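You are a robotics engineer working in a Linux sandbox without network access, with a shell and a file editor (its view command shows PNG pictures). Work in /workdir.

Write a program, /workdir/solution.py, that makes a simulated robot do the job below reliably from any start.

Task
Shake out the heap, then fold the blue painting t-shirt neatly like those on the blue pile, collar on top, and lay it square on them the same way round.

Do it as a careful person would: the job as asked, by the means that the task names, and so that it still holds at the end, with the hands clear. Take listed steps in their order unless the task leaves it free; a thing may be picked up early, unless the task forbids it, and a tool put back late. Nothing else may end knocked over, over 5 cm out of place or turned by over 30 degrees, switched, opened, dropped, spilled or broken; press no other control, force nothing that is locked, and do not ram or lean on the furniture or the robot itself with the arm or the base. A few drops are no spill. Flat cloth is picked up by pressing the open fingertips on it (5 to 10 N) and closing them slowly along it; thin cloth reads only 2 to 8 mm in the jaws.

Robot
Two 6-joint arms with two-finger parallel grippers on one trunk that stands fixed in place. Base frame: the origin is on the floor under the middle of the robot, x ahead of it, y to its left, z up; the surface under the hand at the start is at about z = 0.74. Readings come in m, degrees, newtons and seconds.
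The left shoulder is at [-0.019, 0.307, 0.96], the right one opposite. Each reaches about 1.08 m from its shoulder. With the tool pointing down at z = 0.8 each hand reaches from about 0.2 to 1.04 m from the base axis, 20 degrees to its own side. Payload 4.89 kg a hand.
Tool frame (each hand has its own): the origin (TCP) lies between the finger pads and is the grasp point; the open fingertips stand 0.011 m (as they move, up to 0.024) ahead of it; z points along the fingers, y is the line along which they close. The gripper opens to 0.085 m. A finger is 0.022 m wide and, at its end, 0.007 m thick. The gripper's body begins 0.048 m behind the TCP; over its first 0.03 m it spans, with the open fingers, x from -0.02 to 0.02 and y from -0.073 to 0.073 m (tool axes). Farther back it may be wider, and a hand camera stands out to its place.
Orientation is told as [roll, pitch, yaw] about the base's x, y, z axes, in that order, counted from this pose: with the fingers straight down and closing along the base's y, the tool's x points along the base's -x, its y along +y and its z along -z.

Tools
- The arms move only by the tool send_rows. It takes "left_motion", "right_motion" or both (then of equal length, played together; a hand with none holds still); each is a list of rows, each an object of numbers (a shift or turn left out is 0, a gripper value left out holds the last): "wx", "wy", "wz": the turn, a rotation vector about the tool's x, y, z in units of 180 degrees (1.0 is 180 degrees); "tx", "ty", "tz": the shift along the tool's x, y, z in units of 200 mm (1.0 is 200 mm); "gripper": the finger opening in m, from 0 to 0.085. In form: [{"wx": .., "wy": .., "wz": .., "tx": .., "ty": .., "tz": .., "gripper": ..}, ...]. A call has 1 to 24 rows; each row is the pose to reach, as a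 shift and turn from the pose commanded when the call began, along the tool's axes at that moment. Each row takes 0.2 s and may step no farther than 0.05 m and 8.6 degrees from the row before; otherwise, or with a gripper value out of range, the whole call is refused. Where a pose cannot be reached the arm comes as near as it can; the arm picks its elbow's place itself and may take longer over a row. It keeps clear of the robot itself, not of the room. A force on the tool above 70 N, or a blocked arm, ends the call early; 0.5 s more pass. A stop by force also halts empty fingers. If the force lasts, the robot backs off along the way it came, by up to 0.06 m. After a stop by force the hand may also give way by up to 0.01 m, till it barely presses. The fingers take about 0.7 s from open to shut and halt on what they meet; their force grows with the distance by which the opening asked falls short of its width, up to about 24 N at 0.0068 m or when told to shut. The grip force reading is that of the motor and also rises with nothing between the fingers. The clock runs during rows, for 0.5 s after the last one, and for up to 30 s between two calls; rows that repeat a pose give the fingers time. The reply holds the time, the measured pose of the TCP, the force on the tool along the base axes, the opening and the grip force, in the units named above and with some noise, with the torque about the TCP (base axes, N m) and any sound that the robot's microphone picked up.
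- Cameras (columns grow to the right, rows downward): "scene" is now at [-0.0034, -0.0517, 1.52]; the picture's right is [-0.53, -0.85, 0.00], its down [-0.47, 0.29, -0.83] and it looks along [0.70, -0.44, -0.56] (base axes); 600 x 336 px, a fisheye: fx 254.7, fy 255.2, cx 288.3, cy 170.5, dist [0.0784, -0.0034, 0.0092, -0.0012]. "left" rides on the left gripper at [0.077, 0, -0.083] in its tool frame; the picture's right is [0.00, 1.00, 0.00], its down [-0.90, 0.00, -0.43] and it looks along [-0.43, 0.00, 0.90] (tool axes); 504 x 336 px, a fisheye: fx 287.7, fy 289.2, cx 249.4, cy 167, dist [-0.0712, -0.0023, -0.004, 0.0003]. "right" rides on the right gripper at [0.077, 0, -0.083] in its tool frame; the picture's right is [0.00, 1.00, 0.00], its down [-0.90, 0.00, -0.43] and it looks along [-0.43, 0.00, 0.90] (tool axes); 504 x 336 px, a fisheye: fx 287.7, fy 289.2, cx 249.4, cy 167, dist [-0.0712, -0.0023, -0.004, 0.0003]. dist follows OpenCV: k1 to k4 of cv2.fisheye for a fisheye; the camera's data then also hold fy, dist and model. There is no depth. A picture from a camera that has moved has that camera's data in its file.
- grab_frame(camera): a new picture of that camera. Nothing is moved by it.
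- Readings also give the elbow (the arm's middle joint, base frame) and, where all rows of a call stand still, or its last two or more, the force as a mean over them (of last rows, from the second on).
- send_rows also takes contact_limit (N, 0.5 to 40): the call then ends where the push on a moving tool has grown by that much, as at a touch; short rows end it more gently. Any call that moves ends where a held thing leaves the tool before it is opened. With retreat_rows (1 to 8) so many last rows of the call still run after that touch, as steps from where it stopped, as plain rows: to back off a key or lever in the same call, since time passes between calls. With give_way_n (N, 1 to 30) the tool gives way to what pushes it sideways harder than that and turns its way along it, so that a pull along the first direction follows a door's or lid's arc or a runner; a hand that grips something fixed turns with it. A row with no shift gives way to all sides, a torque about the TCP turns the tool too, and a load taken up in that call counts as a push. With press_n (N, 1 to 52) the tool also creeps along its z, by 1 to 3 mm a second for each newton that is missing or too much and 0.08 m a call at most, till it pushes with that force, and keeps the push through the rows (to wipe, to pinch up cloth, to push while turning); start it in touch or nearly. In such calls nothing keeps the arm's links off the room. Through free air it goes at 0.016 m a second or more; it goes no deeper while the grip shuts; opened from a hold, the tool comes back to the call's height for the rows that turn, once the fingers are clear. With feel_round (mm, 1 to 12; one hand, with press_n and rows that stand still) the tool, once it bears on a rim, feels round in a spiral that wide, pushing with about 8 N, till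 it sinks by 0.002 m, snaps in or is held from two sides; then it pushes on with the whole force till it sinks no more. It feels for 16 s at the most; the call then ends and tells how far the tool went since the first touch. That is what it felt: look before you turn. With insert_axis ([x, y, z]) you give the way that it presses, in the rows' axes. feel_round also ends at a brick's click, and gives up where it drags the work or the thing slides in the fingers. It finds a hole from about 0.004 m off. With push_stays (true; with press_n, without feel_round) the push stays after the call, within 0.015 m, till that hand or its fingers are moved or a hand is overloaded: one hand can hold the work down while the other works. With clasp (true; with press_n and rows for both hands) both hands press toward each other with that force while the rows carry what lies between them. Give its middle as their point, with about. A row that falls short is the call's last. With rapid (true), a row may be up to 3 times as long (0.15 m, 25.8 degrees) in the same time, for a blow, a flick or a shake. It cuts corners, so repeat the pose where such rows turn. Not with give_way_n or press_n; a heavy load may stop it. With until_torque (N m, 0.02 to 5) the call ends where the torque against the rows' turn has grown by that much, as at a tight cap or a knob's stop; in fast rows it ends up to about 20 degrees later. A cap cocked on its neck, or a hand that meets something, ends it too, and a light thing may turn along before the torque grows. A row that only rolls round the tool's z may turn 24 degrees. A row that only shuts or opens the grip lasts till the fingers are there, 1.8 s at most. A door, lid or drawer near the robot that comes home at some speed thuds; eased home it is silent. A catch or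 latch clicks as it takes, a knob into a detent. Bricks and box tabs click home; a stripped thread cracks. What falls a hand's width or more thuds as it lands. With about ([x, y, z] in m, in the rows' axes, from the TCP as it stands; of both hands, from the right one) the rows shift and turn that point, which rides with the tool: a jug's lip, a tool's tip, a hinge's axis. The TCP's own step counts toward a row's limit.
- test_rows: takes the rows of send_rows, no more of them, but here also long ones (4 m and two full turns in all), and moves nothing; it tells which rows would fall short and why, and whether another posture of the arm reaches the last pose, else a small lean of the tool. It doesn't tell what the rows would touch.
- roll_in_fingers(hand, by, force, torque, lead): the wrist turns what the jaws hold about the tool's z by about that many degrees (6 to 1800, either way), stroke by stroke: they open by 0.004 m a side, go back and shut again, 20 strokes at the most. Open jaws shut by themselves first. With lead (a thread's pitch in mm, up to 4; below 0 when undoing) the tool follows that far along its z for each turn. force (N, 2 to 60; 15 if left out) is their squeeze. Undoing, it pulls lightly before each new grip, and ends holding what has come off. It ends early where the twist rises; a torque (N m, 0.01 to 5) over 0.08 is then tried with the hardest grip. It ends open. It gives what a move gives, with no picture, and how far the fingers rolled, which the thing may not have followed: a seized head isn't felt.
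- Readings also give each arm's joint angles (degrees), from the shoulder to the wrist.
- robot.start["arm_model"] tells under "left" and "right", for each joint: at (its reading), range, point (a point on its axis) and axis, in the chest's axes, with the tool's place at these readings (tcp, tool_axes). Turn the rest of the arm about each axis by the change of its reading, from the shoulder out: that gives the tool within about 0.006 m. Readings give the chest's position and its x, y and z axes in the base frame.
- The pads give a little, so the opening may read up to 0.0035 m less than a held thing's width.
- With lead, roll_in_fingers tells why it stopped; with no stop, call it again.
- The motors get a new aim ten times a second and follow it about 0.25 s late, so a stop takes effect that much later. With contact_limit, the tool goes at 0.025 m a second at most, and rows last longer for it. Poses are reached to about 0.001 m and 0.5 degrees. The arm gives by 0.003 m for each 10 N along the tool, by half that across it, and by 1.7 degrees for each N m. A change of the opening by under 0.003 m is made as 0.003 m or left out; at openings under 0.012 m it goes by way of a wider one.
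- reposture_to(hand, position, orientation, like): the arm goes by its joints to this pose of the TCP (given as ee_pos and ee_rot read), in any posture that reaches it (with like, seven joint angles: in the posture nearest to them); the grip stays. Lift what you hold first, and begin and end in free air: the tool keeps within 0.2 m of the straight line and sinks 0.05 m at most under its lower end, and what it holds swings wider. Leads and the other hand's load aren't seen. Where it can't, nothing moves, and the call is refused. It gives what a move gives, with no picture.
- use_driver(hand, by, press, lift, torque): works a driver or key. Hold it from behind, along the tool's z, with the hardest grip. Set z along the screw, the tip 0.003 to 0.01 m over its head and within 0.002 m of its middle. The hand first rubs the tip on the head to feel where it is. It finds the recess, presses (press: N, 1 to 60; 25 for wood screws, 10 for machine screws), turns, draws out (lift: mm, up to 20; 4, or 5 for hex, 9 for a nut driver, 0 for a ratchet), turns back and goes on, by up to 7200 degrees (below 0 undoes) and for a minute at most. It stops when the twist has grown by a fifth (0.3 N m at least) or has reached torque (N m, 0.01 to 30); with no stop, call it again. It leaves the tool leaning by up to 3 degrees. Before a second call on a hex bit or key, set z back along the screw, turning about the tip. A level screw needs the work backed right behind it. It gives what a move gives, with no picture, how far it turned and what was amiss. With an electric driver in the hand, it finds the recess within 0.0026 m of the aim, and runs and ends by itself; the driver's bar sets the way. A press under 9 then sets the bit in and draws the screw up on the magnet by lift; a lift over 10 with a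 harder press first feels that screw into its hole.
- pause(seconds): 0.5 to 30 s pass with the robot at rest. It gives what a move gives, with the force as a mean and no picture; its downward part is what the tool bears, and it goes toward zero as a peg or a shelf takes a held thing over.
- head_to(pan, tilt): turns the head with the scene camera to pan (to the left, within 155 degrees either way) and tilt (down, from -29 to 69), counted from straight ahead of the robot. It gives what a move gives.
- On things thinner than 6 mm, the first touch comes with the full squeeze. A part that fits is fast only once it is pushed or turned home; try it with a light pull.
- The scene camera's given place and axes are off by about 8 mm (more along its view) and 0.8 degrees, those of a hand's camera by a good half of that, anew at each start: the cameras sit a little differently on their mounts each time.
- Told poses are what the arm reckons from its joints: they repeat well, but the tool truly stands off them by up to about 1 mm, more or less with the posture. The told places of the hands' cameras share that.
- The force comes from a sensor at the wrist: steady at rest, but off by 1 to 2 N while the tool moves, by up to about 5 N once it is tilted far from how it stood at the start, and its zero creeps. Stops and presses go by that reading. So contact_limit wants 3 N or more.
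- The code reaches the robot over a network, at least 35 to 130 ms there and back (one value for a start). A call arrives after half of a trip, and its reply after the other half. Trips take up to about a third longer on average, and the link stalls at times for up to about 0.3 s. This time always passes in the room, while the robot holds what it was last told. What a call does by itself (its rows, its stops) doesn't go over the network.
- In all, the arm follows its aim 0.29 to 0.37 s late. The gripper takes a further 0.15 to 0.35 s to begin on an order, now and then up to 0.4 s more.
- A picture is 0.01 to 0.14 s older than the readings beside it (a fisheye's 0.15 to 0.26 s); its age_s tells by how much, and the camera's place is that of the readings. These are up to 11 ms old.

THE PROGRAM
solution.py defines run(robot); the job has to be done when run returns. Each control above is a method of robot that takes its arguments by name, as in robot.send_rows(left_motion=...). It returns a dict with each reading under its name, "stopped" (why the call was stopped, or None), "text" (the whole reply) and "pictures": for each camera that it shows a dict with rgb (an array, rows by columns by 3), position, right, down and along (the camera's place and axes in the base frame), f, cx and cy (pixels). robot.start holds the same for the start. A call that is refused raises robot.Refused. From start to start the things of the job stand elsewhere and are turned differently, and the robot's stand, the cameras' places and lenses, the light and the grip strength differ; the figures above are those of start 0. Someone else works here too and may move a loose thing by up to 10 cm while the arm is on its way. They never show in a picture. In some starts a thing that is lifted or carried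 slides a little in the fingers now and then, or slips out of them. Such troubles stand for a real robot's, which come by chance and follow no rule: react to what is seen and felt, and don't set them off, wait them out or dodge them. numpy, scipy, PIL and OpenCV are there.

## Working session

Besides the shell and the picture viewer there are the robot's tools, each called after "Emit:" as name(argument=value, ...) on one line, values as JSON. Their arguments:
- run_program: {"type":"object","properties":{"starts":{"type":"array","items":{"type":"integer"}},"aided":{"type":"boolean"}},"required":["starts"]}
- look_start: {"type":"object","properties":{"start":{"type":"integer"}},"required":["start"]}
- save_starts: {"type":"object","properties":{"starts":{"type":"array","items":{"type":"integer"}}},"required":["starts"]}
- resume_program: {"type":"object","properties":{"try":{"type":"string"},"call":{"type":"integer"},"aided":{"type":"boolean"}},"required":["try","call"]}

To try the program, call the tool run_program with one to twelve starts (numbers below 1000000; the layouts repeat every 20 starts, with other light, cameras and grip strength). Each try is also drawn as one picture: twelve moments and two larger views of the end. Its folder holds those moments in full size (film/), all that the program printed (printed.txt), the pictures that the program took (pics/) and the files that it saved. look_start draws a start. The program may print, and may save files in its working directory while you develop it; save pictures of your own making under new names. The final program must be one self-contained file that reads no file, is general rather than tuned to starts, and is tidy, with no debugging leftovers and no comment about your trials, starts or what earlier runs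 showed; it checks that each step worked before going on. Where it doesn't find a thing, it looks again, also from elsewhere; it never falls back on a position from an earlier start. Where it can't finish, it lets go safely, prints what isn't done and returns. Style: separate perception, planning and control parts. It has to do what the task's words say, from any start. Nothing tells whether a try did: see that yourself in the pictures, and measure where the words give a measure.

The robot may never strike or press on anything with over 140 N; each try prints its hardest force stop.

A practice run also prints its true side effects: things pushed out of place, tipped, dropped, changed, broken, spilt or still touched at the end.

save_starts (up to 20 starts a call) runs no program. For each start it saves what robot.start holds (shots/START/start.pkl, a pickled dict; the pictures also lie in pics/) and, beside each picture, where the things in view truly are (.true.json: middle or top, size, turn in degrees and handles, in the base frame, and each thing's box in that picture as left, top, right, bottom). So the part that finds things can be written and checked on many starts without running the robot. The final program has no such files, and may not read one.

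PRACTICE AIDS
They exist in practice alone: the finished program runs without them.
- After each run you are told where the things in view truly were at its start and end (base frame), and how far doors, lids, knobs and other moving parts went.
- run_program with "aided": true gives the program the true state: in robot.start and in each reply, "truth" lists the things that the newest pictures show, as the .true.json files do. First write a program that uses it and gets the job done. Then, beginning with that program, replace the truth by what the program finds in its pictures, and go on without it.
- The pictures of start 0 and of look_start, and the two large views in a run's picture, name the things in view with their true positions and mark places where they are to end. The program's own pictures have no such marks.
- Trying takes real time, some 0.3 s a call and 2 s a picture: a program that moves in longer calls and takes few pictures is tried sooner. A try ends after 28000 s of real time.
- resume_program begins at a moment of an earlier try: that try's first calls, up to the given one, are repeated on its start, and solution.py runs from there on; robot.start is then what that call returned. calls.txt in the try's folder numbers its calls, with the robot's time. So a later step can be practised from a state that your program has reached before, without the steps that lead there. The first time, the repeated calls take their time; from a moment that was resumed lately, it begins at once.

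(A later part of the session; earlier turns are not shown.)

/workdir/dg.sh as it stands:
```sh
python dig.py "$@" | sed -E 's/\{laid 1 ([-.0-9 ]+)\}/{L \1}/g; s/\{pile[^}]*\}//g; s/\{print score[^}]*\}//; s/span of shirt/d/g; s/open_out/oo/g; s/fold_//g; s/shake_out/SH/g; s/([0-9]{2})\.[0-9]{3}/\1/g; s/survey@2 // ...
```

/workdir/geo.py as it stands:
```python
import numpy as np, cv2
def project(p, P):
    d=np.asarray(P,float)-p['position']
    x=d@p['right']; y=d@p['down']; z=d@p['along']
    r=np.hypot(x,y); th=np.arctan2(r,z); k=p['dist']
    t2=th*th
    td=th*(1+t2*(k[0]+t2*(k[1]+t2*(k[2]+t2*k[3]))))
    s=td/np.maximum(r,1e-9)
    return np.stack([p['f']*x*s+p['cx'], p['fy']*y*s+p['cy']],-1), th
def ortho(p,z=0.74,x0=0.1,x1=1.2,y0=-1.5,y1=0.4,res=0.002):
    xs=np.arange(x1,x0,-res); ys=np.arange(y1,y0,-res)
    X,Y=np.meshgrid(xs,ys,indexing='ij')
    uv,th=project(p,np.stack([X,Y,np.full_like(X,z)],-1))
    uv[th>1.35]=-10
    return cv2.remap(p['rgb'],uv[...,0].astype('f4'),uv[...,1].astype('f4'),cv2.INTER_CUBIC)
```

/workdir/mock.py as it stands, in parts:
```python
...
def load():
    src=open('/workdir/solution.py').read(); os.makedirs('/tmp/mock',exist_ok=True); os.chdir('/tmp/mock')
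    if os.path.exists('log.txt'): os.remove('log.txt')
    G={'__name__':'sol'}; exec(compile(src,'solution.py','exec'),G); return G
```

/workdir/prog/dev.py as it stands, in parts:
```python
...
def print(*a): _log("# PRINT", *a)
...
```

Emit:
run_program(starts=[200,203,206,207,209,213,215,216,217,224,222,238])

```text
start 200: the program ran to its end; ended at 221 s after 110 calls; force stops 0; side effects: none; picture: runs/020_start200/film.png
truly, at the start (base frame, m): blue painting t-shirt middle [0.592, -0.39, 0.772], its own corners (two of the hem, then the upper outer ends) [[0.671, -0.384, 0.741], [0.599, -0.393, 0.741], [0.543, -0.291, 0.741], [0.647, -0.466, 0.741]], the middle of its top edge [0.508, -0.366, 0.745], 20% lying open
truly, at the end (base frame, m): blue painting t-shirt middle [0.692, -0.025, 0.797], its own corners (two of the hem, then the upper outer ends) [[0.795, -0.022, 0.795], [0.786, -0.067, 0.797], [0.693, -0.078, 0.797], [0.696, 0.012, 0.79]], the middle of its top edge [0.797, -0.034, 0.793], 28% lying open; folded blue t-shirt middle [0.705, -0.018, 0.771], turned -97.0 degrees; folded blue t-shirt middle [0.715, -0.022, 0.75], turned -99.0 degrees
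truly, parts that move: door lever turns from 0 (shut) to 40 (open) degrees: -0 at the start, -0 to -0 on the way, -0 at the end; light switch rocker turns from -7 (shut) to 7 (open) degrees: 7 at the start, 7 to 7 on the way, 7 at the end

start 203: the program ran to its end; ended at 268 s after 136 calls; force stops 0; side effects: none; picture: runs/020_start203/film.png
truly, at the start (base frame, m): blue painting t-shirt middle [0.592, -0.39, 0.772], its own corners (two of the hem, then the upper outer ends) [[0.671, -0.384, 0.741], [0.599, -0.393, 0.741], [0.543, -0.291, 0.741], [0.647, -0.466, 0.741]], the middle of its top edge [0.508, -0.366, 0.745], 20% lying open; folded blue t-shirt middle [0.728, -0.118, 0.771], turned -80.0 degrees; folded blue t-shirt middle [0.739, -0.106, 0.75], turned -83.0 degrees
truly, at the end (base frame, m): blue painting t-shirt middle [0.712, -0.117, 0.796], its own corners (two of the hem, then the upper outer ends) [[0.799, -0.073, 0.792], [0.81, -0.129, 0.792], [0.745, -0.169, 0.798], [0.706, -0.063, 0.801]], the middle of its top edge [0.818, -0.106, 0.783], 27% lying open; folded blue t-shirt middle [0.728, -0.118, 0.771], turned -80.0 degrees; folded blue t-shirt middle [0.739, -0.106, 0.75], turned -83.0 degrees; light switch rocker middle [1.084, -0.05, 1.193], turned to 7.0 degrees (shut -7.0, open 7.0)
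truly, parts that move: light switch rocker turns from -7 (shut) to 7 (open) degrees: 7 at the start, 7 to 7 on the way, 7 at the end

start 206: the program ran to its end; ended at 266 s after 147 calls; force stops 0; side effects: none; picture: runs/020_start206/film.png
truly, at the start (base frame, m): blue painting t-shirt middle [0.592, -0.39, 0.772], its own corners (two of the hem, then the upper outer ends) [[0.671, -0.384, 0.741], [0.599, -0.393, 0.741], [0.543, -0.291, 0.741], [0.647, -0.466, 0.741]], the middle of its top edge [0.508, -0.366, 0.745], 20% lying open
truly, at the end (base frame, m): blue painting t-shirt middle [0.779, -0.122, 0.797], its own corners (two of the hem, then the upper outer ends) [[0.865, -0.097, 0.795], [0.863, -0.127, 0.797], [0.823, -0.19, 0.802], [0.77, -0.044, 0.797]], the middle of its top edge [0.878, -0.117, 0.783], 26% lying open; folded blue t-shirt middle [0.794, -0.119, 0.771], turned -87.0 degrees; folded blue t-shirt middle [0.806, -0.113, 0.75], turned -89.0 degrees; light switch rocker middle [1.084, -0.05, 1.193], turned to 7.0 degrees (shut -7.0, open 7.0)
truly, parts that move: door lever turns from 0 (shut) to 40 (open) degrees: -0 at the start, -0 to -0 on the way, -0 at the end; light switch rocker turns from -7 (shut) to 7 (open) degrees: 7 at the start, 7 to 7 on the way, 7 at the end

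start 207: the program ran to its end; ended at 273 s after 146 calls; force stops 0; side effects: none; picture: runs/020_start207/film.png
truly, at the start (base frame, m): blue painting t-shirt middle [0.592, -0.39, 0.772], its own corners (two of the hem, then the upper outer ends) [[0.671, -0.384, 0.741], [0.599, -0.393, 0.741], [0.543, -0.291, 0.741], [0.647, -0.466, 0.741]], the middle of its top edge [0.508, -0.366, 0.745], 20% lying open; folded blue t-shirt middle [0.706, -0.058, 0.771], turned -87.0 degrees; folded blue t-shirt middle [0.716, -0.053, 0.75], turned -90.0 degrees
truly, at the end (base frame, m): blue painting t-shirt middle [0.697, -0.062, 0.798], its own corners (two of the hem, then the upper outer ends) [[0.795, -0.042, 0.796], [0.787, -0.088, 0.802], [0.705, -0.128, 0.8], [0.69, 0.022, 0.793]], the middle of its top edge [0.79, -0.051, 0.797], 26% lying open; folded blue t-shirt middle [0.706, -0.058, 0.771], turned -87.0 degrees; folded blue t-shirt middle [0.716, -0.053, 0.75], turned -90.0 degrees
truly, parts that move: door lever turns from 0 (shut) to 40 (open) degrees: -0 at the start, -0 to -0 on the way, -0 at the end; light switch rocker turns from -7 (shut) to 7 (open) degrees: 7 at the start, 7 to 7 on the way, 7 at the end

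start 209: the program ran to its end; ended at 250 s after 126 calls; force stops 0; side effects: none; picture: runs/020_start209/film.png
truly, at the start (base frame, m): blue painting t-shirt middle [0.598, -0.37, 0.772], its own corners (two of the hem, then the upper outer ends) [[0.519, -0.376, 0.741], [0.591, -0.367, 0.741], [0.647, -0.469, 0.741], [0.543, -0.294, 0.741]], the middle of its top edge [0.682, -0.394, 0.745], 20% lying open; folded blue t-shirt middle [0.658, -0.066, 0.771], turned -79.0 degrees; folded blue t-shirt middle [0.669, -0.054, 0.75], turned -82.0 degrees
truly, at the end (base frame, m): blue painting t-shirt middle [0.642, -0.065, 0.797], its own corners (two of the hem, then the upper outer ends) [[0.732, -0.025, 0.797], [0.746, -0.084, 0.791], [0.646, -0.147, 0.797], [0.66, -0.006, 0.792]], the middle of its top edge [0.755, -0.06, 0.783], 28% lying open; folded blue t-shirt middle [0.659, -0.066, 0.771], turned -79.0 degrees; folded blue t-shirt middle [0.669, -0.054, 0.75], turned -82.0 degrees

start 213: the program ran to its end; ended at 481 s after 252 calls; force stops 0; side effects: smock is still touched; picture: runs/020_start213/film.png
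truly, at the start (base frame, m): blue painting t-shirt middle [0.598, -0.369, 0.772], its own corners (two of the hem, then the upper outer ends) [[0.519, -0.376, 0.741], [0.591, -0.367, 0.741], [0.647, -0.468, 0.741], [0.543, -0.294, 0.741]], the middle of its top edge [0.682, -0.394, 0.745], 20% lying open; folded blue t-shirt middle [0.655, -0.052, 0.771], turned -97.0 degrees; folded blue t-shirt middle [0.664, -0.056, 0.75], turned -100.0 degrees
truly, at the end (base frame, m): blue painting t-shirt middle [0.558, -0.384, 0.748], its own corners (two of the hem, then the upper outer ends) [[0.729, -0.35, 0.757], [0.698, -0.393, 0.748], [0.451, -0.364, 0.759], [0.467, -0.404, 0.748]], the middle of its top edge [0.365, -0.405, 0.742], 49% lying open; folded blue t-shirt middle [0.655, -0.052, 0.771], turned -97.0 degrees; folded blue t-shirt middle [0.664, -0.056, 0.75], turned -100.0 degrees

start 215: the program ran to its end; ended at 262 s after 138 calls; force stops 0; side effects: none; picture: runs/020_start215/film.png
truly, at the start (base frame, m): blue painting t-shirt middle [0.592, -0.39, 0.772], its own corners (two of the hem, then the upper outer ends) [[0.671, -0.384, 0.741], [0.599, -0.393, 0.741], [0.543, -0.291, 0.741], [0.647, -0.466, 0.741]], the middle of its top edge [0.508, -0.366, 0.745], 20% lying open; folded blue t-shirt middle [0.656, -0.06, 0.771], turned -74.0 degrees; folded blue t-shirt middle [0.665, -0.048, 0.75], turned -76.0 degrees
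truly, at the end (base frame, m): blue painting t-shirt middle [0.64, -0.062, 0.797], its own corners (two of the hem, then the upper outer ends) [[0.724, -0.001, 0.79], [0.735, -0.062, 0.79], [0.697, -0.124, 0.795], [0.625, 0.003, 0.799]], the middle of its top edge [0.745, -0.035, 0.784], 29% lying open; folded blue t-shirt middle [0.656, -0.06, 0.771], turned -74.0 degrees; folded blue t-shirt middle [0.666, -0.048, 0.75], turned -76.0 degrees

start 216: the program ran to its end; ended at 232 s after 127 calls; force stops 0; side effects: none; picture: runs/020_start216/film.png
truly, at the start (base frame, m): blue painting t-shirt middle [0.598, -0.369, 0.772], its own corners (two of the hem, then the upper outer ends) [[0.519, -0.376, 0.741], [0.591, -0.367, 0.741], [0.647, -0.468, 0.741], [0.543, -0.294, 0.741]], the middle of its top edge [0.682, -0.394, 0.745], 20% lying open; folded blue t-shirt middle [0.781, -0.004, 0.771], turned -91.0 degrees
truly, at the end (base frame, m): blue painting t-shirt middle [0.76, -0.003, 0.799], its own corners (two of the hem, then the upper outer ends) [[0.824, 0.03, 0.786], [0.833, -0.031, 0.792], [0.788, -0.106, 0.778], [0.788, 0.045, 0.798]], the middle of its top edge [0.88, -0.005, 0.783], 30% lying open; folded blue t-shirt middle [0.781, -0.004, 0.771], turned -91.0 degrees; folded blue t-shirt middle [0.791, -0.001, 0.75], turned -93.0 degrees; light switch rocker middle [1.084, -0.05, 1.193], turned to 7.0 degrees (shut -7.0, open 7.0)
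truly, parts that move: light switch rocker turns from -7 (shut) to 7 (open) degrees: 7 at the start, 7 to 7 on the way, 7 at the end; door lever turns from 0 (shut) to 40 (open) degrees: -0 at the start, -0 to -0 on the way, -0 at the end

start 217: the program ran to its end; ended at 481 s after 222 calls; force stops 0; side effects: none; picture: runs/020_start217/film.png
truly, at the start (base frame, m): blue painting t-shirt middle [0.592, -0.39, 0.772], its own corners (two of the hem, then the upper outer ends) [[0.671, -0.384, 0.741], [0.599, -0.393, 0.741], [0.543, -0.291, 0.741], [0.647, -0.466, 0.741]], the middle of its top edge [0.508, -0.366, 0.745], 20% lying open; folded blue t-shirt middle [0.679, -0.044, 0.771], turned -111.0 degrees; folded blue t-shirt middle [0.688, -0.04, 0.75], turned -114.0 degrees
truly, at the end (base frame, m): blue painting t-shirt middle [0.714, -0.487, 0.751], its own corners (two of the hem, then the upper outer ends) [[0.607, -0.582, 0.756], [0.788, -0.73, 0.752], [0.629, -0.583, 0.741], [0.695, -0.309, 0.746]], the middle of its top edge [0.649, -0.358, 0.742], 50% lying open; folded blue t-shirt middle [0.679, -0.044, 0.771], turned -111.0 degrees; folded blue t-shirt middle [0.688, -0.04, 0.75], turned -114.0 degrees

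start 224: the program ran to its end; ended at 294 s after 146 calls; force stops 0; side effects: none; picture: runs/020_start224/film.png
truly, at the start (base frame, m): blue painting t-shirt middle [0.598, -0.369, 0.772], its own corners (two of the hem, then the upper outer ends) [[0.519, -0.376, 0.741], [0.591, -0.367, 0.741], [0.647, -0.468, 0.741], [0.543, -0.294, 0.741]], the middle of its top edge [0.682, -0.394, 0.745], 20% lying open; folded blue t-shirt middle [0.663, -0.058, 0.771], turned -105.0 degrees; folded blue t-shirt middle [0.672, -0.058, 0.75], turned -108.0 degrees
truly, at the end (base frame, m): blue painting t-shirt middle [0.648, -0.053, 0.799], its own corners (two of the hem, then the upper outer ends) [[0.709, -0.059, 0.792], [0.715, -0.094, 0.791], [0.632, -0.139, 0.789], [0.681, 0.014, 0.803]], the middle of its top edge [0.743, -0.087, 0.783], 28% lying open; folded blue t-shirt middle [0.663, -0.058, 0.771], turned -105.0 degrees; folded blue t-shirt middle [0.672, -0.058, 0.75], turned -108.0 degrees

start 222: the program ran to its end; ended at 298 s after 159 calls; force stops 0; side effects: none; picture: runs/020_start222/film.png
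truly, at the start (base frame, m): blue painting t-shirt middle [0.592, -0.39, 0.772], its own corners (two of the hem, then the upper outer ends) [[0.671, -0.384, 0.741], [0.599, -0.393, 0.741], [0.543, -0.291, 0.741], [0.647, -0.466, 0.741]], the middle of its top edge [0.508, -0.366, 0.745], 20% lying open
truly, at the end (base frame, m): blue painting t-shirt middle [0.766, -0.064, 0.797], its own corners (two of the hem, then the upper outer ends) [[0.837, -0.014, 0.794], [0.863, -0.088, 0.793], [0.808, -0.124, 0.79], [0.759, 0.006, 0.795]], the middle of its top edge [0.879, -0.044, 0.783], 30% lying open; folded blue t-shirt middle [0.788, -0.063, 0.771], turned -79.0 degrees; folded blue t-shirt middle [0.799, -0.051, 0.75], turned -82.0 degrees
truly, parts that move: light switch rocker turns from -7 (shut) to 7 (open) degrees: 7 at the start, 7 to 7 on the way, 7 at the end; door lever turns from 0 (shut) to 40 (open) degrees: -0 at the start, -0 to -0 on the way, -0 at the end

start 238: the program ran to its end; ended at 247 s after 125 calls; force stops 0; side effects: none; picture: runs/020_start238/film.png
truly, at the start (base frame, m): blue painting t-shirt middle [0.598, -0.369, 0.772], its own corners (two of the hem, then the upper outer ends) [[0.519, -0.376, 0.741], [0.591, -0.367, 0.741], [0.647, -0.468, 0.741], [0.543, -0.294, 0.741]], the middle of its top edge [0.682, -0.394, 0.745], 20% lying open; folded blue t-shirt middle [0.695, -0.127, 0.771], turned -79.0 degrees; folded blue t-shirt middle [0.706, -0.115, 0.75], turned -81.0 degrees
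truly, at the end (base frame, m): blue painting t-shirt middle [0.676, -0.131, 0.798], its own corners (two of the hem, then the upper outer ends) [[0.762, -0.086, 0.79], [0.76, -0.138, 0.787], [0.734, -0.194, 0.796], [0.66, -0.092, 0.798]], the middle of its top edge [0.786, -0.111, 0.783], 28% lying open; folded blue t-shirt middle [0.695, -0.127, 0.771], turned -79.0 degrees; folded blue t-shirt middle [0.706, -0.115, 0.75], turned -81.0 degrees
```

```bash
cd /workdir && sh dg.sh 020 213 217 222 224 | cut -c1-2600; grep -h "^# placed" runs/020_*/log.txt; python ev.py 020
```

```text
== runs/020_start213
  <8> {d .243} hold@28 g30.1,30.4 g30.1,30.4 g4.3,4.0 s=425:1.5 <9> {open shaken .318 .305 T F} SH@69 g3.7,3.1 s=321:4.2 <10> {open shaken .306 .435 F T} slide@106 <11> {L .539 -.320 -83 .294 .427} {sleeves -.204 -.144 .203 -.111 -1 1 .002 .412} near_side@120 g2.5 <12> g3.7 g4.0 <13> {L .532 -.335 -77 .310 .437} {sleeves -.228 -.115 .216 -.091 -1 .016 .424} near_side@157 g2.5 <14> g3.7 <15> {L .528 -.339 -76 .310 .431} {sleeves -.185 -.093 .232 -.082 -1 .002 .415} near_side@181 g4.0 <16> {L .519 -.345 -82 .314 .433} {sleeves -.220 -.095 .241 -.100 -1 .000 .427} {PRINT Starting over: the shoulders do not lie flat} <17> {open folded .314 .433 F T} SH@195 g4.0,4.0 EXTRA {'left hand out of reach, approached as far as the arm can': 'row 9 (row 9: the arm would meet {!! a hand fell short of its aim} put_down@206 <18> {open folded None} {d .452} dangle@217 g4.0 <19> {open dangled None} {d .481} hold@247 g30.4,30.1 g30.4,30.1 g4.0,3.1 s=505:2.0 <20> <21> {open shaken None} {d .510} hold@280 g30.4,30.1 g30.4,30.1 g3.1,3.7 s=331:1.9 <22> <23> {open shaken .310 .427 T T} SH@317 g4.0,3.7 s=299:2.1 <24> {open shaken .314 .405 F T} slide@348 <25> {L .532 -.327 -83 .316 .391} {sleeves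 -.207 -.110 .217 -.085 -1 -.010 .384} near_side@360 g2.8 <26> g4.0 <27> {L .499 -.346 -86 .322 .393} <28> {open shaken .322 .393 F T} slide@390 <29> {L .519 -.321 -81 .322 .395} {sleeves -.217 -.109 .222 -.104 1 -.004 .394} near_side@398 g1.9 <30> g3.7 <31> {L .532 -.328 -78 .318 .391} {sleeves -.218 -.107 .238 -.096  -.004 .389} near_side@423 g4.0,4.0 <32> {L .550 -.315 -77 .254 .401} {crease -.127 -.127 -.032 .400} far_side@441 g2.8,3.1 <33> {L .535 -.302 -81 .184 .417} slide@457 <34>  <35> {L .763 -.376 184 .180 .421} drape@474 g3.1,5.9 {time limit}
== runs/020_start217
  <8> {d .240} hold@29 g30.4,30.4 g30.4,30.4 g4.0,3.6 s=450:1.6 <9> {open shaken .318 .285 F F} SH@75 g3.6,2.9 s=318:1.8 <10> {open shaken .322 .413 F T} slide@111 <11> {L .525 -.316 -80 .320 .411} {sleeves -.208 -.092 .182 -.099 -1 1 .009 .411} near_side@124 g2.4 g2.9 <12> g3.2 g3.6 <13> {L .547 -.342 -75 .320 .411} {sleeves -.217 -.093 .225 -.117  .011 .409} near_side@179 g4.3,4.0 <14> {L .571 -.329 -73 .242 .417} {crease -.121 -.121 -.038 .415} far_side@201 g2.9,2.9 <15> {L .556 -.327 -74 .180 .425} {PRINT Starting over: the sides are not folded straight} <16> {open folded None} {d .446} dangle@220 g1.9 <17> {open dangled None} {d .451} hold@246 g30.0,30.0 g30.0,30.0 g2.4,3.6 s=476:1.5 <18> <19> {open shaken None} {d .496} hold@285 g30.0,30.0 g30.0,30.0 g4.0,2.9 s=392:1.7 <20> <21> {open shaken None} {d .435} hold@324 g30.0,29.5 g30.0,29.5 g3.2,3.2 s=426:2.9 <22> <23> {open shaken None} {d .455} hold@370 g30.0,30.4 g30.4,30.4 g3.6,3.6 s=478:1.6 EXTRA {'left hand out of reach, approached as far as the arm can': 'row 5 (row 5: the arm would meet {!! a hand fell short of its aim} put_down@396 <24> {open folded None} {d .487} dangle@408 g4.3 <25> {open dangled None} {d .420} hold@439 g30.4,30.0 g30.7,30.0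 g4.3,2.9 s=494:2.4 <26> <27> {open shaken None} {d .480} hold@481 g29.5,29.5 {time limit}
== runs/020_start222
  <8> <9> {d .241} hold@34 g29.9,29.9 g30.4,29.9 g3.7,3.9 s=450:2.5 <10> <11> {open shaken .318 .283 F F} SH@83 g3.7,3.2 s=321:3.3 <12> <13> {open shaken .322 .431 F T} slide@117 <14> {L .529 -.316 -81 .322 .431} {sleeves -.213 -.131 .186 -.107 -1 1 .008 .430} near_side@130 g2.3 g3.2 <15> g3.9 g3.7 <16> <17> {L .574 -.355 -74 .322 .433} <18> {open shaken .322 .431 F T} slide@182 <19> {L .527 -.320 -82 .322 .435} {sleeves -.210 -.110 .214 -.105  .000 .432} near_side@193 g4.4,3.9 <20> {L .550 -.313 -82 .250 .433} {crease -.129 -.114 -.027 .433} far_side@209 g2.1,2.8 <21> {L .531 -.308 -83 .192 .437} slide@224 <22>  <23> {L .758 -.375 182 .194 .437} drape@241 g0.0,2.3 {!! the cloth is not in the fingers} put_down@248 <24> {L .769 -.375 182 .194 .435} drape@254 g3.7,4.8 <25> {draped -.007 -.349 1.144 .097 -.097} onto_pile@279 inspect@298 <26>  {placed .004 -.002 .000 -.104 .105 -.122 .104}
== runs/020_start224
  <8> {d .244} hold@30 g29.9,29.9 g30.2,29.9 g3.6,4.0 s=450:2.1 <9> <10> {open shaken .318 .295 T F} SH@78 g3.6,4.0 s=318:3.6 <11> {open shaken .310 .409 F T} slide@112 <12> {L .532 -.323 -82 .310 .405} {sleeves -.189 -.131 .208 -.105 -1 1 -.007 .394} near_side@125 g2.5 g2.2 <13> g3.2 g3.2 <14> {L .524 -.341 -76 .314 .401} {sleeves -.230 -.117 .228 -.116  .007 .400} near_side@178 g3.6,4.0 <15> {L .539 -.329 -73 .250 .411} {crease -.125 -.125 -.036 .407} far_side@197 g0.0,4.0 {!! the cloth is not in the fingers} put_down@207 <16> {L .553 -.321 -76 .250 .409} {crease -.127 -.122 -.026 .409} far_side@213 g4.3,3.6 <17> {L .526 -.317 -76 .182 .421} slide@233 <18>  <19> {L .765 -.370 183 .178 .427} drape@251 g2.2,2.2 <20> {draped .015 -.323 -2.290 .095 -.093} onto_pile@276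 inspect@294 <21>  {placed .001 -.003 -2.000 -.102 .106 -.114 .102}
# placed [-0.0023 -0.0035] 2.0000 -0.1028 0.0956 -0.1095 0.1125
# placed [0.0056 -0.0024] 2.0000 -0.0972 0.1005 -0.1127 0.1031
# placed [-0.0019 0.0034] 2.0000 -0.1003 0.0957 -0.1137 0.1108
# placed [-0.0002 0.0049] 0.0000 -0.0981 0.0996 -0.1089 0.1014
# placed [0.0011 -0.0042] -4.0000 -0.0968 0.1032 -0.1126 0.1047
# placed [0.0026 -0.0036] 0.0000 -0.1005 0.1073 -0.1159 0.1033
# placed [0.0000 0.0003] -2.0000 -0.1136 0.1084 -0.1160 0.1140
# placed [0.0042 -0.0021] 0.0000 -0.1040 0.1056 -0.1229 0.1043
# placed [0.0018 -0.0034] -2.0000 -0.1027 0.1068 -0.1149 0.1026
# placed [0.0018 -0.0082] 0.0000 -0.1023 0.1028 -0.1132 0.1002
```

View /workdir/view/s.png

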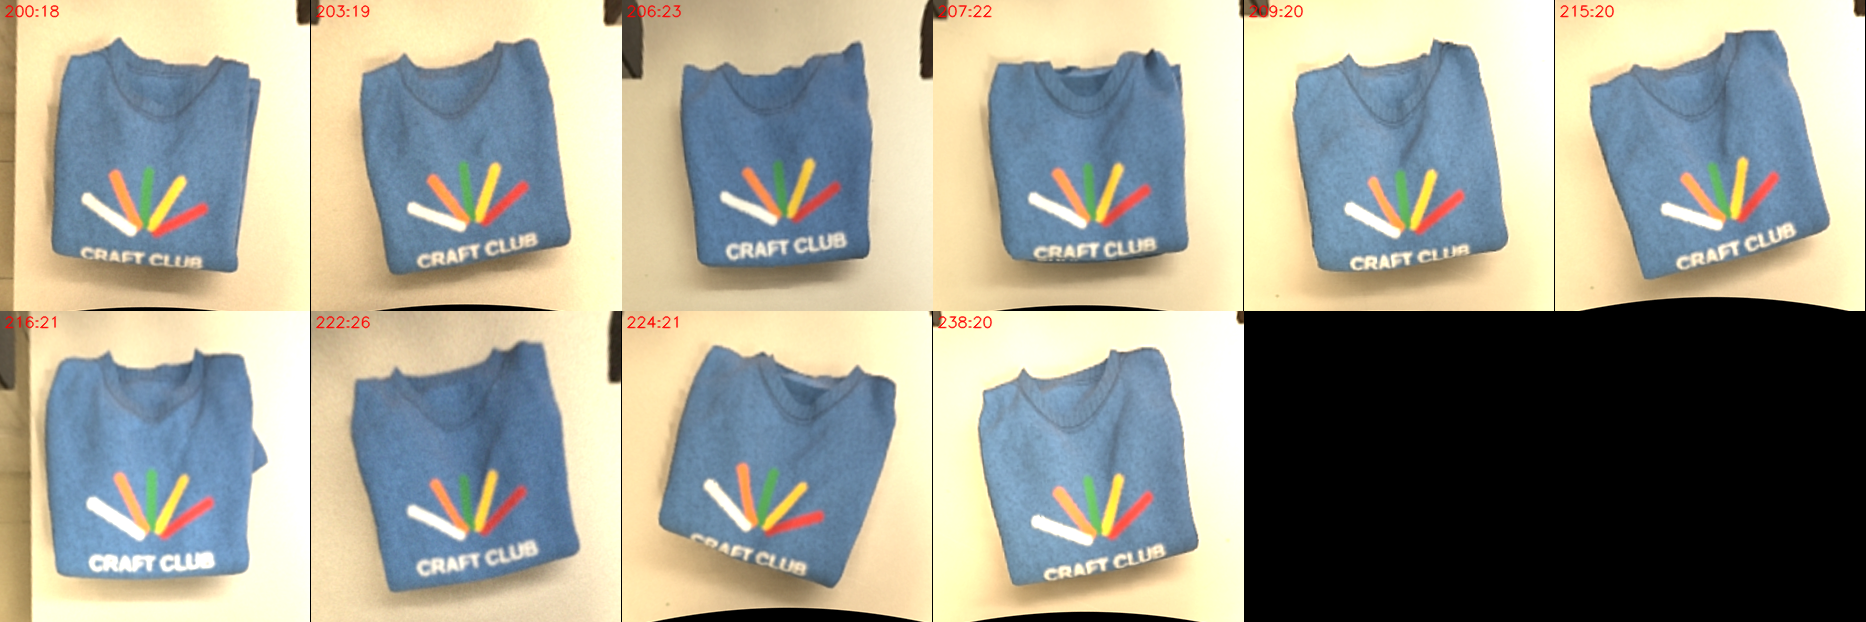

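```bash
cd /workdir && python ov.py 5 0.0015 0.56 0.745 020 213:11,12,13,14,15,16 217:13,14,15,16
```

```text
(no output)
```

View /workdir/view/s.png

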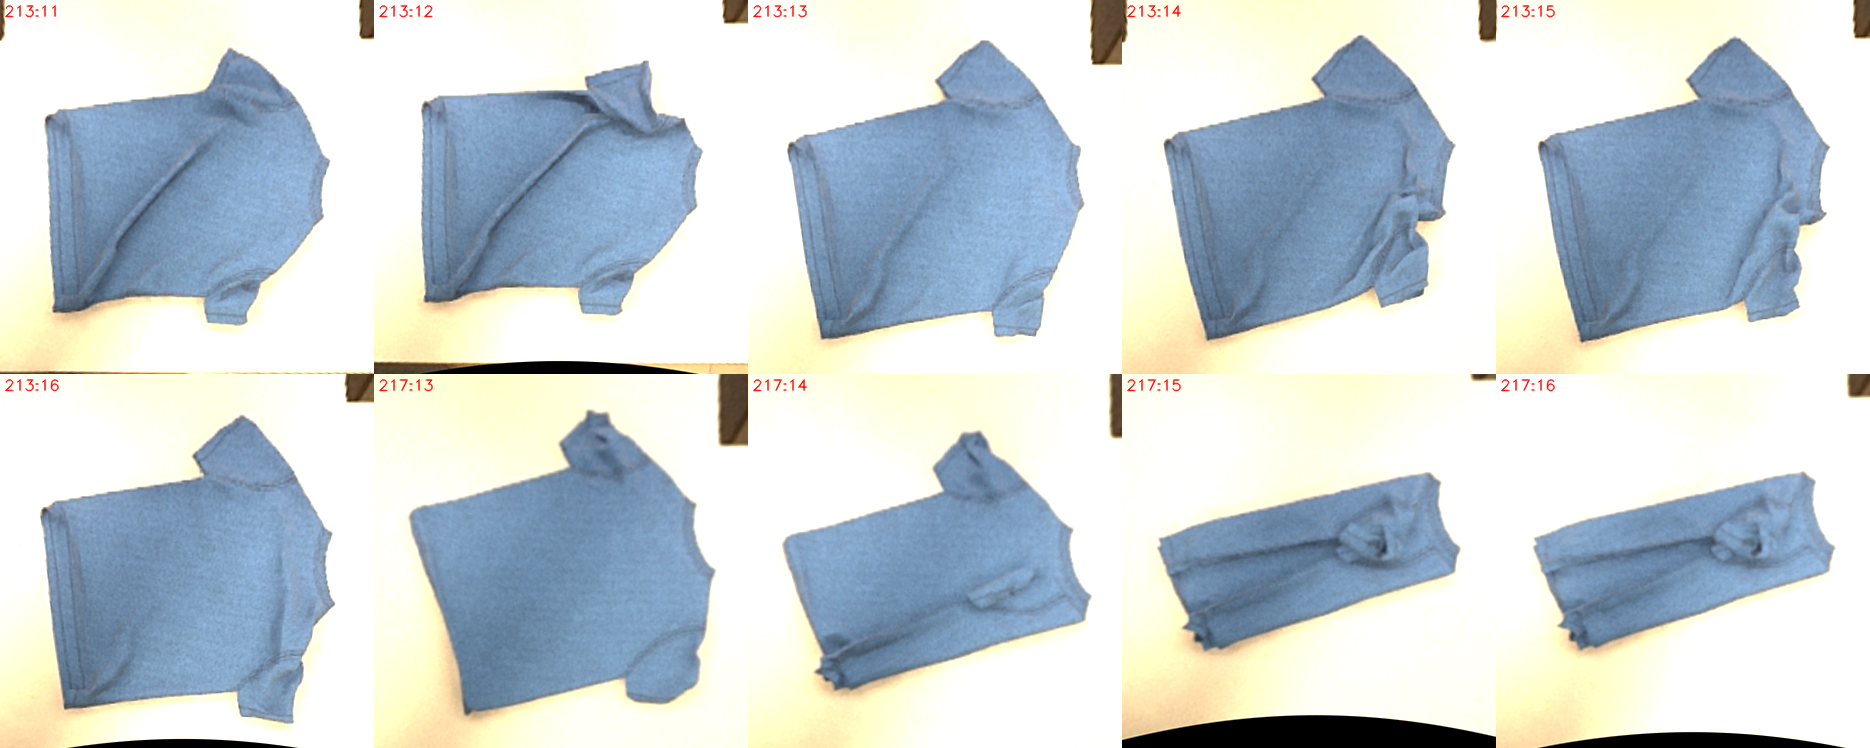

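```bash
cd /workdir && grep -A1 -E "^   snap|draw_back" runs/019_start101/log.txt | grep -E "truth" | sed -n '8,34p' | cut -c1-200; python ov.py 6 0.0015 0.56 0.745 020 216:14,15,16,17,18,19,20 | tail -1; sh dg.sh 020 216 | cut -c1-1200
```

```text
   truth [[0.6710 -0.3840 0.7410] [0.5990 -0.3930 0.7410] [0.5430 -0.2910 0.7410] [0.6470 -0.4660 0.7410]] neck [0.5080 -0.3660 0.7450] open 0.2000 top 0.8510 c [0.5920 -0.3900 0.7720]
   truth [[0.4900 -0.6900 0.7500] [0.4630 -0.3790 0.7420] [0.7090 -0.2820 0.7520] [0.7190 -0.7210 0.7460]] neck [0.6120 -0.4980 0.7460] open 0.6400 top 0.7720 c [0.6520 -0.5150 0.7470]
   truth [[0.4900 -0.6900 0.7500] [0.4630 -0.3790 0.7420] [0.7090 -0.2820 0.7520] [0.7190 -0.7210 0.7460]] neck [0.6120 -0.4980 0.7460] open 0.6400 top 0.7720 c [0.6520 -0.5150 0.7470]
   truth [[0.4900 -0.6900 0.7500] [0.4630 -0.3790 0.7420] [0.7090 -0.2820 0.7520] [0.7190 -0.7210 0.7460]] neck [0.6120 -0.4980 0.7460] open 0.6400 top 0.7720 c [0.6520 -0.5150 0.7470]
   truth [[0.3730 -0.6560 0.7420] [0.3450 -0.3500 0.7410] [0.6200 -0.3070 0.7460] [0.6750 -0.6260 0.7410]] neck [0.7630 -0.4360 0.7420] open 0.9200 top 0.7710 c [0.5700 -0.4690 0.7450]
   truth [[0.3730 -0.6560 0.7420] [0.3450 -0.3500 0.7410] [0.6200 -0.3070 0.7460] [0.6750 -0.6260 0.7410]] neck [0.7630 -0.4360 0.7420] open 0.9200 top 0.7710 c [0.5700 -0.4690 0.7450]
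   truth [[0.3680 -0.3390 0.7430] [0.6670 -0.2940 0.7420] [0.7280 -0.5720 0.7460] [0.4050 -0.6420 0.7410]] neck [0.5980 -0.7240 0.7420] open 0.9300 top 0.7710 c [0.5600 -0.5320 0.7450]
   truth [[0.3710 -0.3500 0.7450] [0.6720 -0.3060 0.7420] [0.7480 -0.6270 0.7490] [0.4340 -0.6730 0.7410]] neck [0.6100 -0.7290 0.7420] open 0.8400 top 0.7820 c [0.5640 -0.5450 0.7460]
   truth [[0.3790 -0.3840 0.7450] [0.6680 -0.3070 0.7420] [0.8320 -0.5820 0.7470] [0.4360 -0.7040 0.7410]] neck [0.6500 -0.7440 0.7420] open 0.9500 top 0.7650 c [0.5920 -0.5580 0.7440]
   truth [[0.3730 -0.3990 0.7440] [0.6660 -0.3110 0.7420] [0.8300 -0.5850 0.7500] [0.4740 -0.7190 0.7410]] neck [0.6490 -0.7510 0.7420] open 0.9000 top 0.7780 c [0.5980 -0.5630 0.7450]
   truth [[0.3430 -0.4190 0.7430] [0.6360 -0.3420 0.7420] [0.7970 -0.6130 0.7510] [0.3910 -0.7520 0.7460]] neck [0.6130 -0.7800 0.7420] open 0.9600 top 0.7630 c [0.5570 -0.5940 0.7440]
   truth [[0.3430 -0.4190 0.7430] [0.6360 -0.3420 0.7420] [0.7970 -0.6130 0.7510] [0.3910 -0.7520 0.7460]] neck [0.6130 -0.7800 0.7420] open 0.9600 top 0.7630 c [0.5570 -0.5940 0.7440]
   truth [[0.3660 -0.3410 0.7440] [0.6750 -0.2890 0.7420] [0.7930 -0.5900 0.7500] [0.3710 -0.6790 0.7460]] neck [0.5930 -0.7330 0.7420] open 0.9700 top 0.7630 c [0.5580 -0.5390 0.7440]
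   truth [[0.3570 -0.3600 0.7430] [0.6690 -0.2960 0.7420] [0.7900 -0.5950 0.7500] [0.4190 -0.6950 0.7470]] neck [0.5920 -0.7410 0.7420] open 0.9100 top 0.7770 c [0.5620 -0.5480 0.7450]
   truth [[0.3350 -0.3660 0.7430] [0.6470 -0.3200 0.7420] [0.7610 -0.6180 0.7500] [0.3290 -0.7030 0.7500]] neck [0.5550 -0.7600 0.7420] open 0.9700 top 0.7630 c [0.5250 -0.5670 0.7440]
   truth [[0.3350 -0.3660 0.7430] [0.6470 -0.3200 0.7420] [0.7610 -0.6180 0.7500] [0.3290 -0.7030 0.7500]] neck [0.5550 -0.7600 0.7420] open 0.9700 top 0.7630 c [0.5250 -0.5670 0.7440]
   truth [[0.3620 -0.3460 0.7450] [0.6740 -0.2940 0.7420] [0.7910 -0.5930 0.7500] [0.3590 -0.6820 0.7500]] neck [0.5900 -0.7370 0.7420] open 0.9800 top 0.7630 c [0.5550 -0.5440 0.7440]
   truth [[0.4680 -0.3320 0.7680] [0.6510 -0.2890 0.7420] [0.7790 -0.5860 0.7500] [0.5860 -0.6380 0.7600]] neck [0.5780 -0.7350 0.7420] open 0.7300 top 0.7700 c [0.5730 -0.5360 0.7450]
   truth [[0.4680 -0.3320 0.7680] [0.6510 -0.2890 0.7420] [0.7790 -0.5860 0.7500] [0.5860 -0.6380 0.7600]] neck [0.5780 -0.7350 0.7420] open 0.7300 top 0.7700 c [0.5730 -0.5360 0.7450]
   truth [[0.4910 -0.3220 0.7680] [0.5700 -0.3090 0.7600] [0.5490 -0.6220 0.7530] [0.6030 -0.6300 0.7580]] neck [0.6030 -0.7250 0.7420] open 0.5200 top 0.7740 c [0.5620 -0.5330 0.7480]
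   truth [[0.4910 -0.3220 0.7680] [0.5700 -0.3090 0.7600] [0.5490 -0.6220 0.7530] [0.6030 -0.6300 0.7580]] neck [0.6030 -0.7250 0.7420] open 0.5200 top 0.7740 c [0.5620 -0.5330 0.7480]
   truth [[0.7420 -0.3510 0.7570] [0.7530 -0.4110 0.7540] [0.4440 -0.3660 0.7530] [0.4290 -0.4200 0.7580]] neck [0.3330 -0.4070 0.7420] open 0.5200 top 0.7750 c [0.5300 -0.3880 0.7470]
   truth [[0.7420 -0.3510 0.7570] [0.7530 -0.4110 0.7540] [0.4440 -0.3660 0.7530] [0.4290 -0.4200 0.7580]] neck [0.3330 -0.4070 0.7420] open 0.5200 top 0.7750 c [0.5300 -0.3880 0.7470]
   truth [[0.8910 -0.0900 0.8070] [0.9010 -0.1610 0.7980] [0.6010 -0.1060 0.7520] [0.5840 -0.1600 0.7570]] neck [0.4880 -0.1440 0.7420] open 0.4900 top 0.8110 c [0.6810 -0.1320 0.7650]
   truth [[0.8910 -0.0900 0.8070] [0.9010 -0.1610 0.7980] [0.6010 -0.1060 0.7520] [0.5840 -0.1600 0.7570]] neck [0.4880 -0.1440 0.7420] open 0.4900 top 0.8110 c [0.6810 -0.1320 0.7650]
   truth [[0.8920 -0.0890 0.8000] [0.9020 -0.1600 0.7930] [0.7830 -0.1940 0.7990] [0.7870 -0.0560 0.7960]] neck [0.8950 -0.1150 0.8010] open 0.2600 top 0.8250 c [0.7980 -0.1250 0.7970]
   truth [[0.8920 -0.0890 0.8000] [0.9020 -0.1600 0.7930] [0.7830 -0.1940 0.7990] [0.7870 -0.0560 0.7960]] neck [0.8950 -0.1150 0.8010] open 0.2600 top 0.8250 c [0.7980 -0.1250 0.7970]
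== runs/020_start216
  <8> <9> {d .247} hold@32 g30.1,30.4 g30.4,30.4 g3.2,4.3 s=425:1.3 <10> <11> {open shaken .320 .307 T F} SH@70 g3.6,3.6 s=320:3.0 <12> {open shaken .324 .437 F T} slide@100 <13> {L .543 -.327 -83 .322 .427} {sleeves -.239 -.117 .210 -.093 1 .004 .424} near_side@114 g2.0 <14> g2.0 <15> {L .541 -.327 -80 .322 .431} {sleeves -.239 -.108 .247 -.103  .007 .426} near_side@140 g4.3,4.3 <16> {L .564 -.319 -79 .258 .435} {crease -.131 -.121 -.034 .432} far_side@161 g2.3,2.0 <17> {L .548 -.316 -80 .190 .443} slide@176 <18>  <19> {L .759 -.368 183 .186 .439} drape@193 g2.9,2.9 <20> {draped -.003 -.347 .000 .097 -.089} onto_pile@216 inspect@232 <21>  {placed .000 .000 -2.000 -.113 .108 -.116 .114}
```

View /workdir/runs/020_start216/film.png

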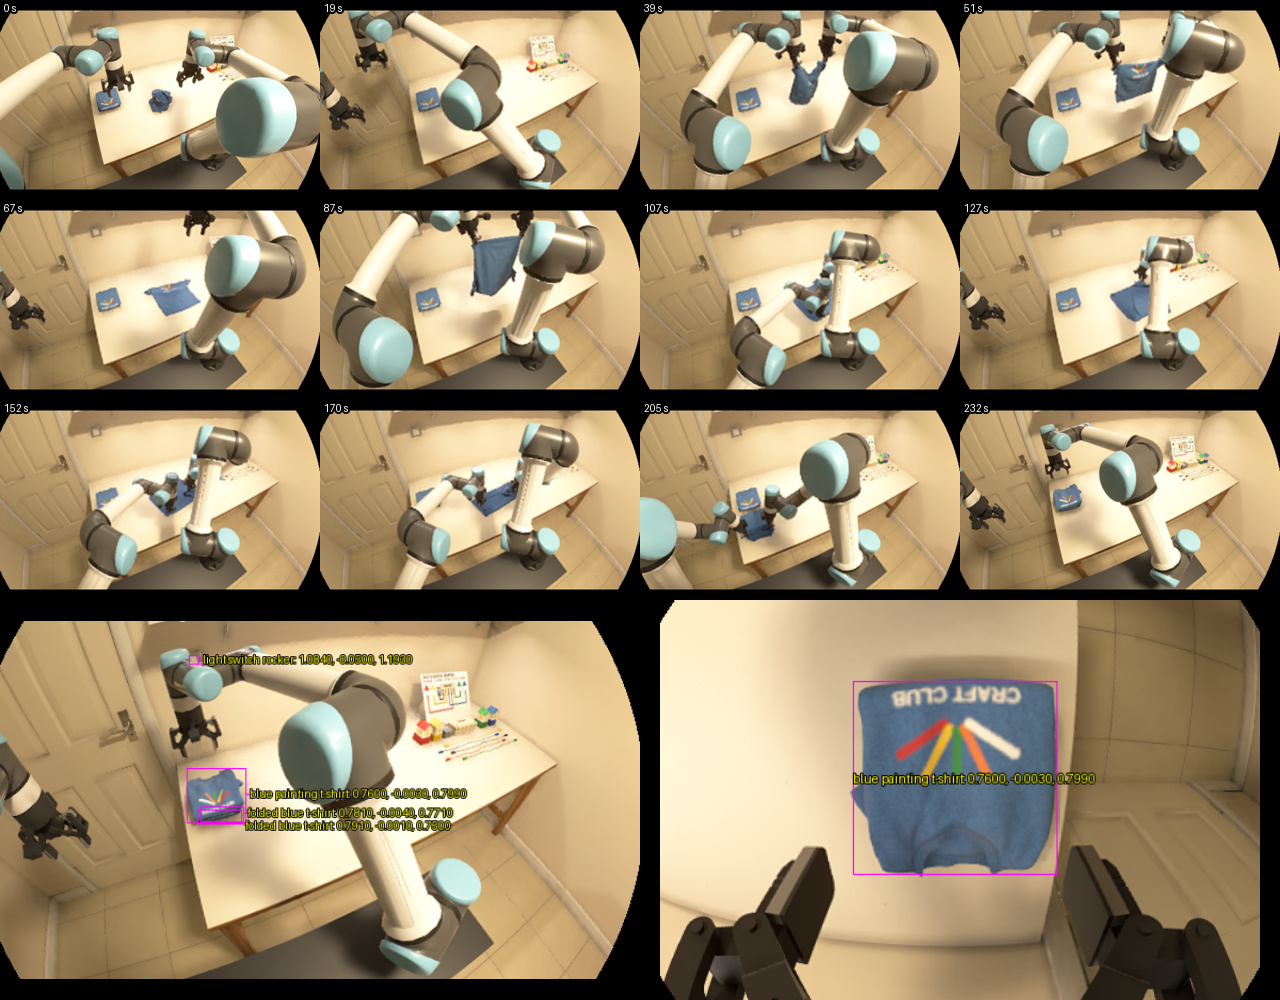

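```bash
cd /workdir && cat > tips.py <<'EOF'
"""tips.py RUN.. : true sleeve tips (pile frame) before and after the last fold"""
import sys,glob,pickle,numpy as np
def unit(h): return np.array([np.cos(np.radians(h)),np.sin(np.radians(h))])
for run in sys.argv[1:]:
  for d in sorted(glob.glob(f'runs/{run}_start*'),key=lambda d:int(d.split('start')[1])):
    n=0; ns=[]; dr=None
    for l in open(d+'/log.txt'):
        if l.startswith('   snap'): n=int(l.split()[1])
        if l.startswith('# draped'): dr=n
        if l.startswith('# print score'): ns.append((dr,n))
    for a,b in ns[:1]:
        out=d[5:]
        for s in (a,b):
            T=pickle.load(open(d+f'/snap_{s:02d}.pkl','rb')).get('truth')
            if T is None: continue
            T=T['things'] if isinstance(T,dict) else T
            sh=[t for t in T if 'painting' in t['name']][0]; P=sorted([t for t in T if 'folded' in t['name']],key=lambda t:-t['centre'][2])
            if not P: continue
            p=P[0]; v=unit(p['yaw']+90); u=unit(p['yaw']+180); C=np.array(sh['own_corners']+[sh['neck']]); Q=C[:,:2]-p['centre'][:2]
            out+=' | '+' '.join(f"({q@u*1000:+4.0f} {q@v*1000:+4.0f} {(c[2]-0.782)*1000:+3.0f})" for q,c in list(zip(Q,C))[2:]) + f" top {sh['top_z']}"
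        print(out)
EOF
python tips.py 017 018 019
```

```text
019_start101 | ( +25 -209 -30) ( -28 -228 -25) (  -9 -324 -40) top 0.811 | ( -69  -30 +17) ( +69  -22 +14) (  +6  +84 +19) top 0.825
019_start102 | ( +28 -202 -30) ( -37 -224 -28) ( +10 -318 -40) top 0.809 | ( -38   -9 +17) ( +36   +7 +11) (  -5  +92 +10) top 0.825
019_start104 | ( +41 -205 -30) ( -37 -208 -37) (  +6 -307 -40) top 0.83 | ( -34  -19 +23) ( +50  -38  +6) (  -2  +90  +1) top 0.836
019_start105 | ( +47 -221 -22) ( +15 -222 -29) (  +8 -307 -40) top 0.803 | ( -67   -5 +10) ( +80  -32 +14) (  -5  +92 +10) top 0.824
019_start108 | ( +42 -214 -28) ( -35 -208 -24) ( +23 -313 -39) top 0.808 | ( -53   +8 +16) ( +22  +15  +7) ( +10  +99  +7) top 0.82
019_start110 | ( +28 -219 -22) ( -34 -219 -23) (  -5 -316 -40) top 0.81 | ( -73   -3 +17) ( +52  -28  +9) ( +13  +93 +11) top 0.826
019_start111 | ( +33 -210 -31) ( -17 -229 -32) ( +10 -307 -39) top 0.811 | ( -60  +19 +13) ( +63  -25  +8) (  +5  +91  +9) top 0.826
019_start112 | ( +27 -223 -28) ( -37 -221 -34) (  -3 -324 -39) top 0.813 | ( -75  +19 +10) ( +62   -1 +15) (  -0  +96  +1) top 0.83
019_start113 | ( +47 -215 -25) (  -4 -233 -28) (  +8 -301 -37) top 0.806 | ( -56  +25  +9) ( +10   -8  +5) (  +3  +97  +4) top 0.825
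019_start114 | ( +39 -220 -30) (  -0 -225 -33) (  +5 -315 -40) top 0.807 | ( -95   -3 +15) ( +50   -0  +8) (  -2  +90 +11) top 0.825
019_start118 | ( +36 -213 -29) ( -26 -213 -25) (  +0 -321 -40) top 0.818 | ( -99  -32  +2) ( +47  -14 +14) (  -2  +97  +2) top 0.832
019_start119 | ( +35 -222 -30) (  +9 -208 -32) ( +17 -316 -39) top 0.808 | ( -38  +33 +20) ( +77  -17 +15) (  +8 +105  +1) top 0.825
```

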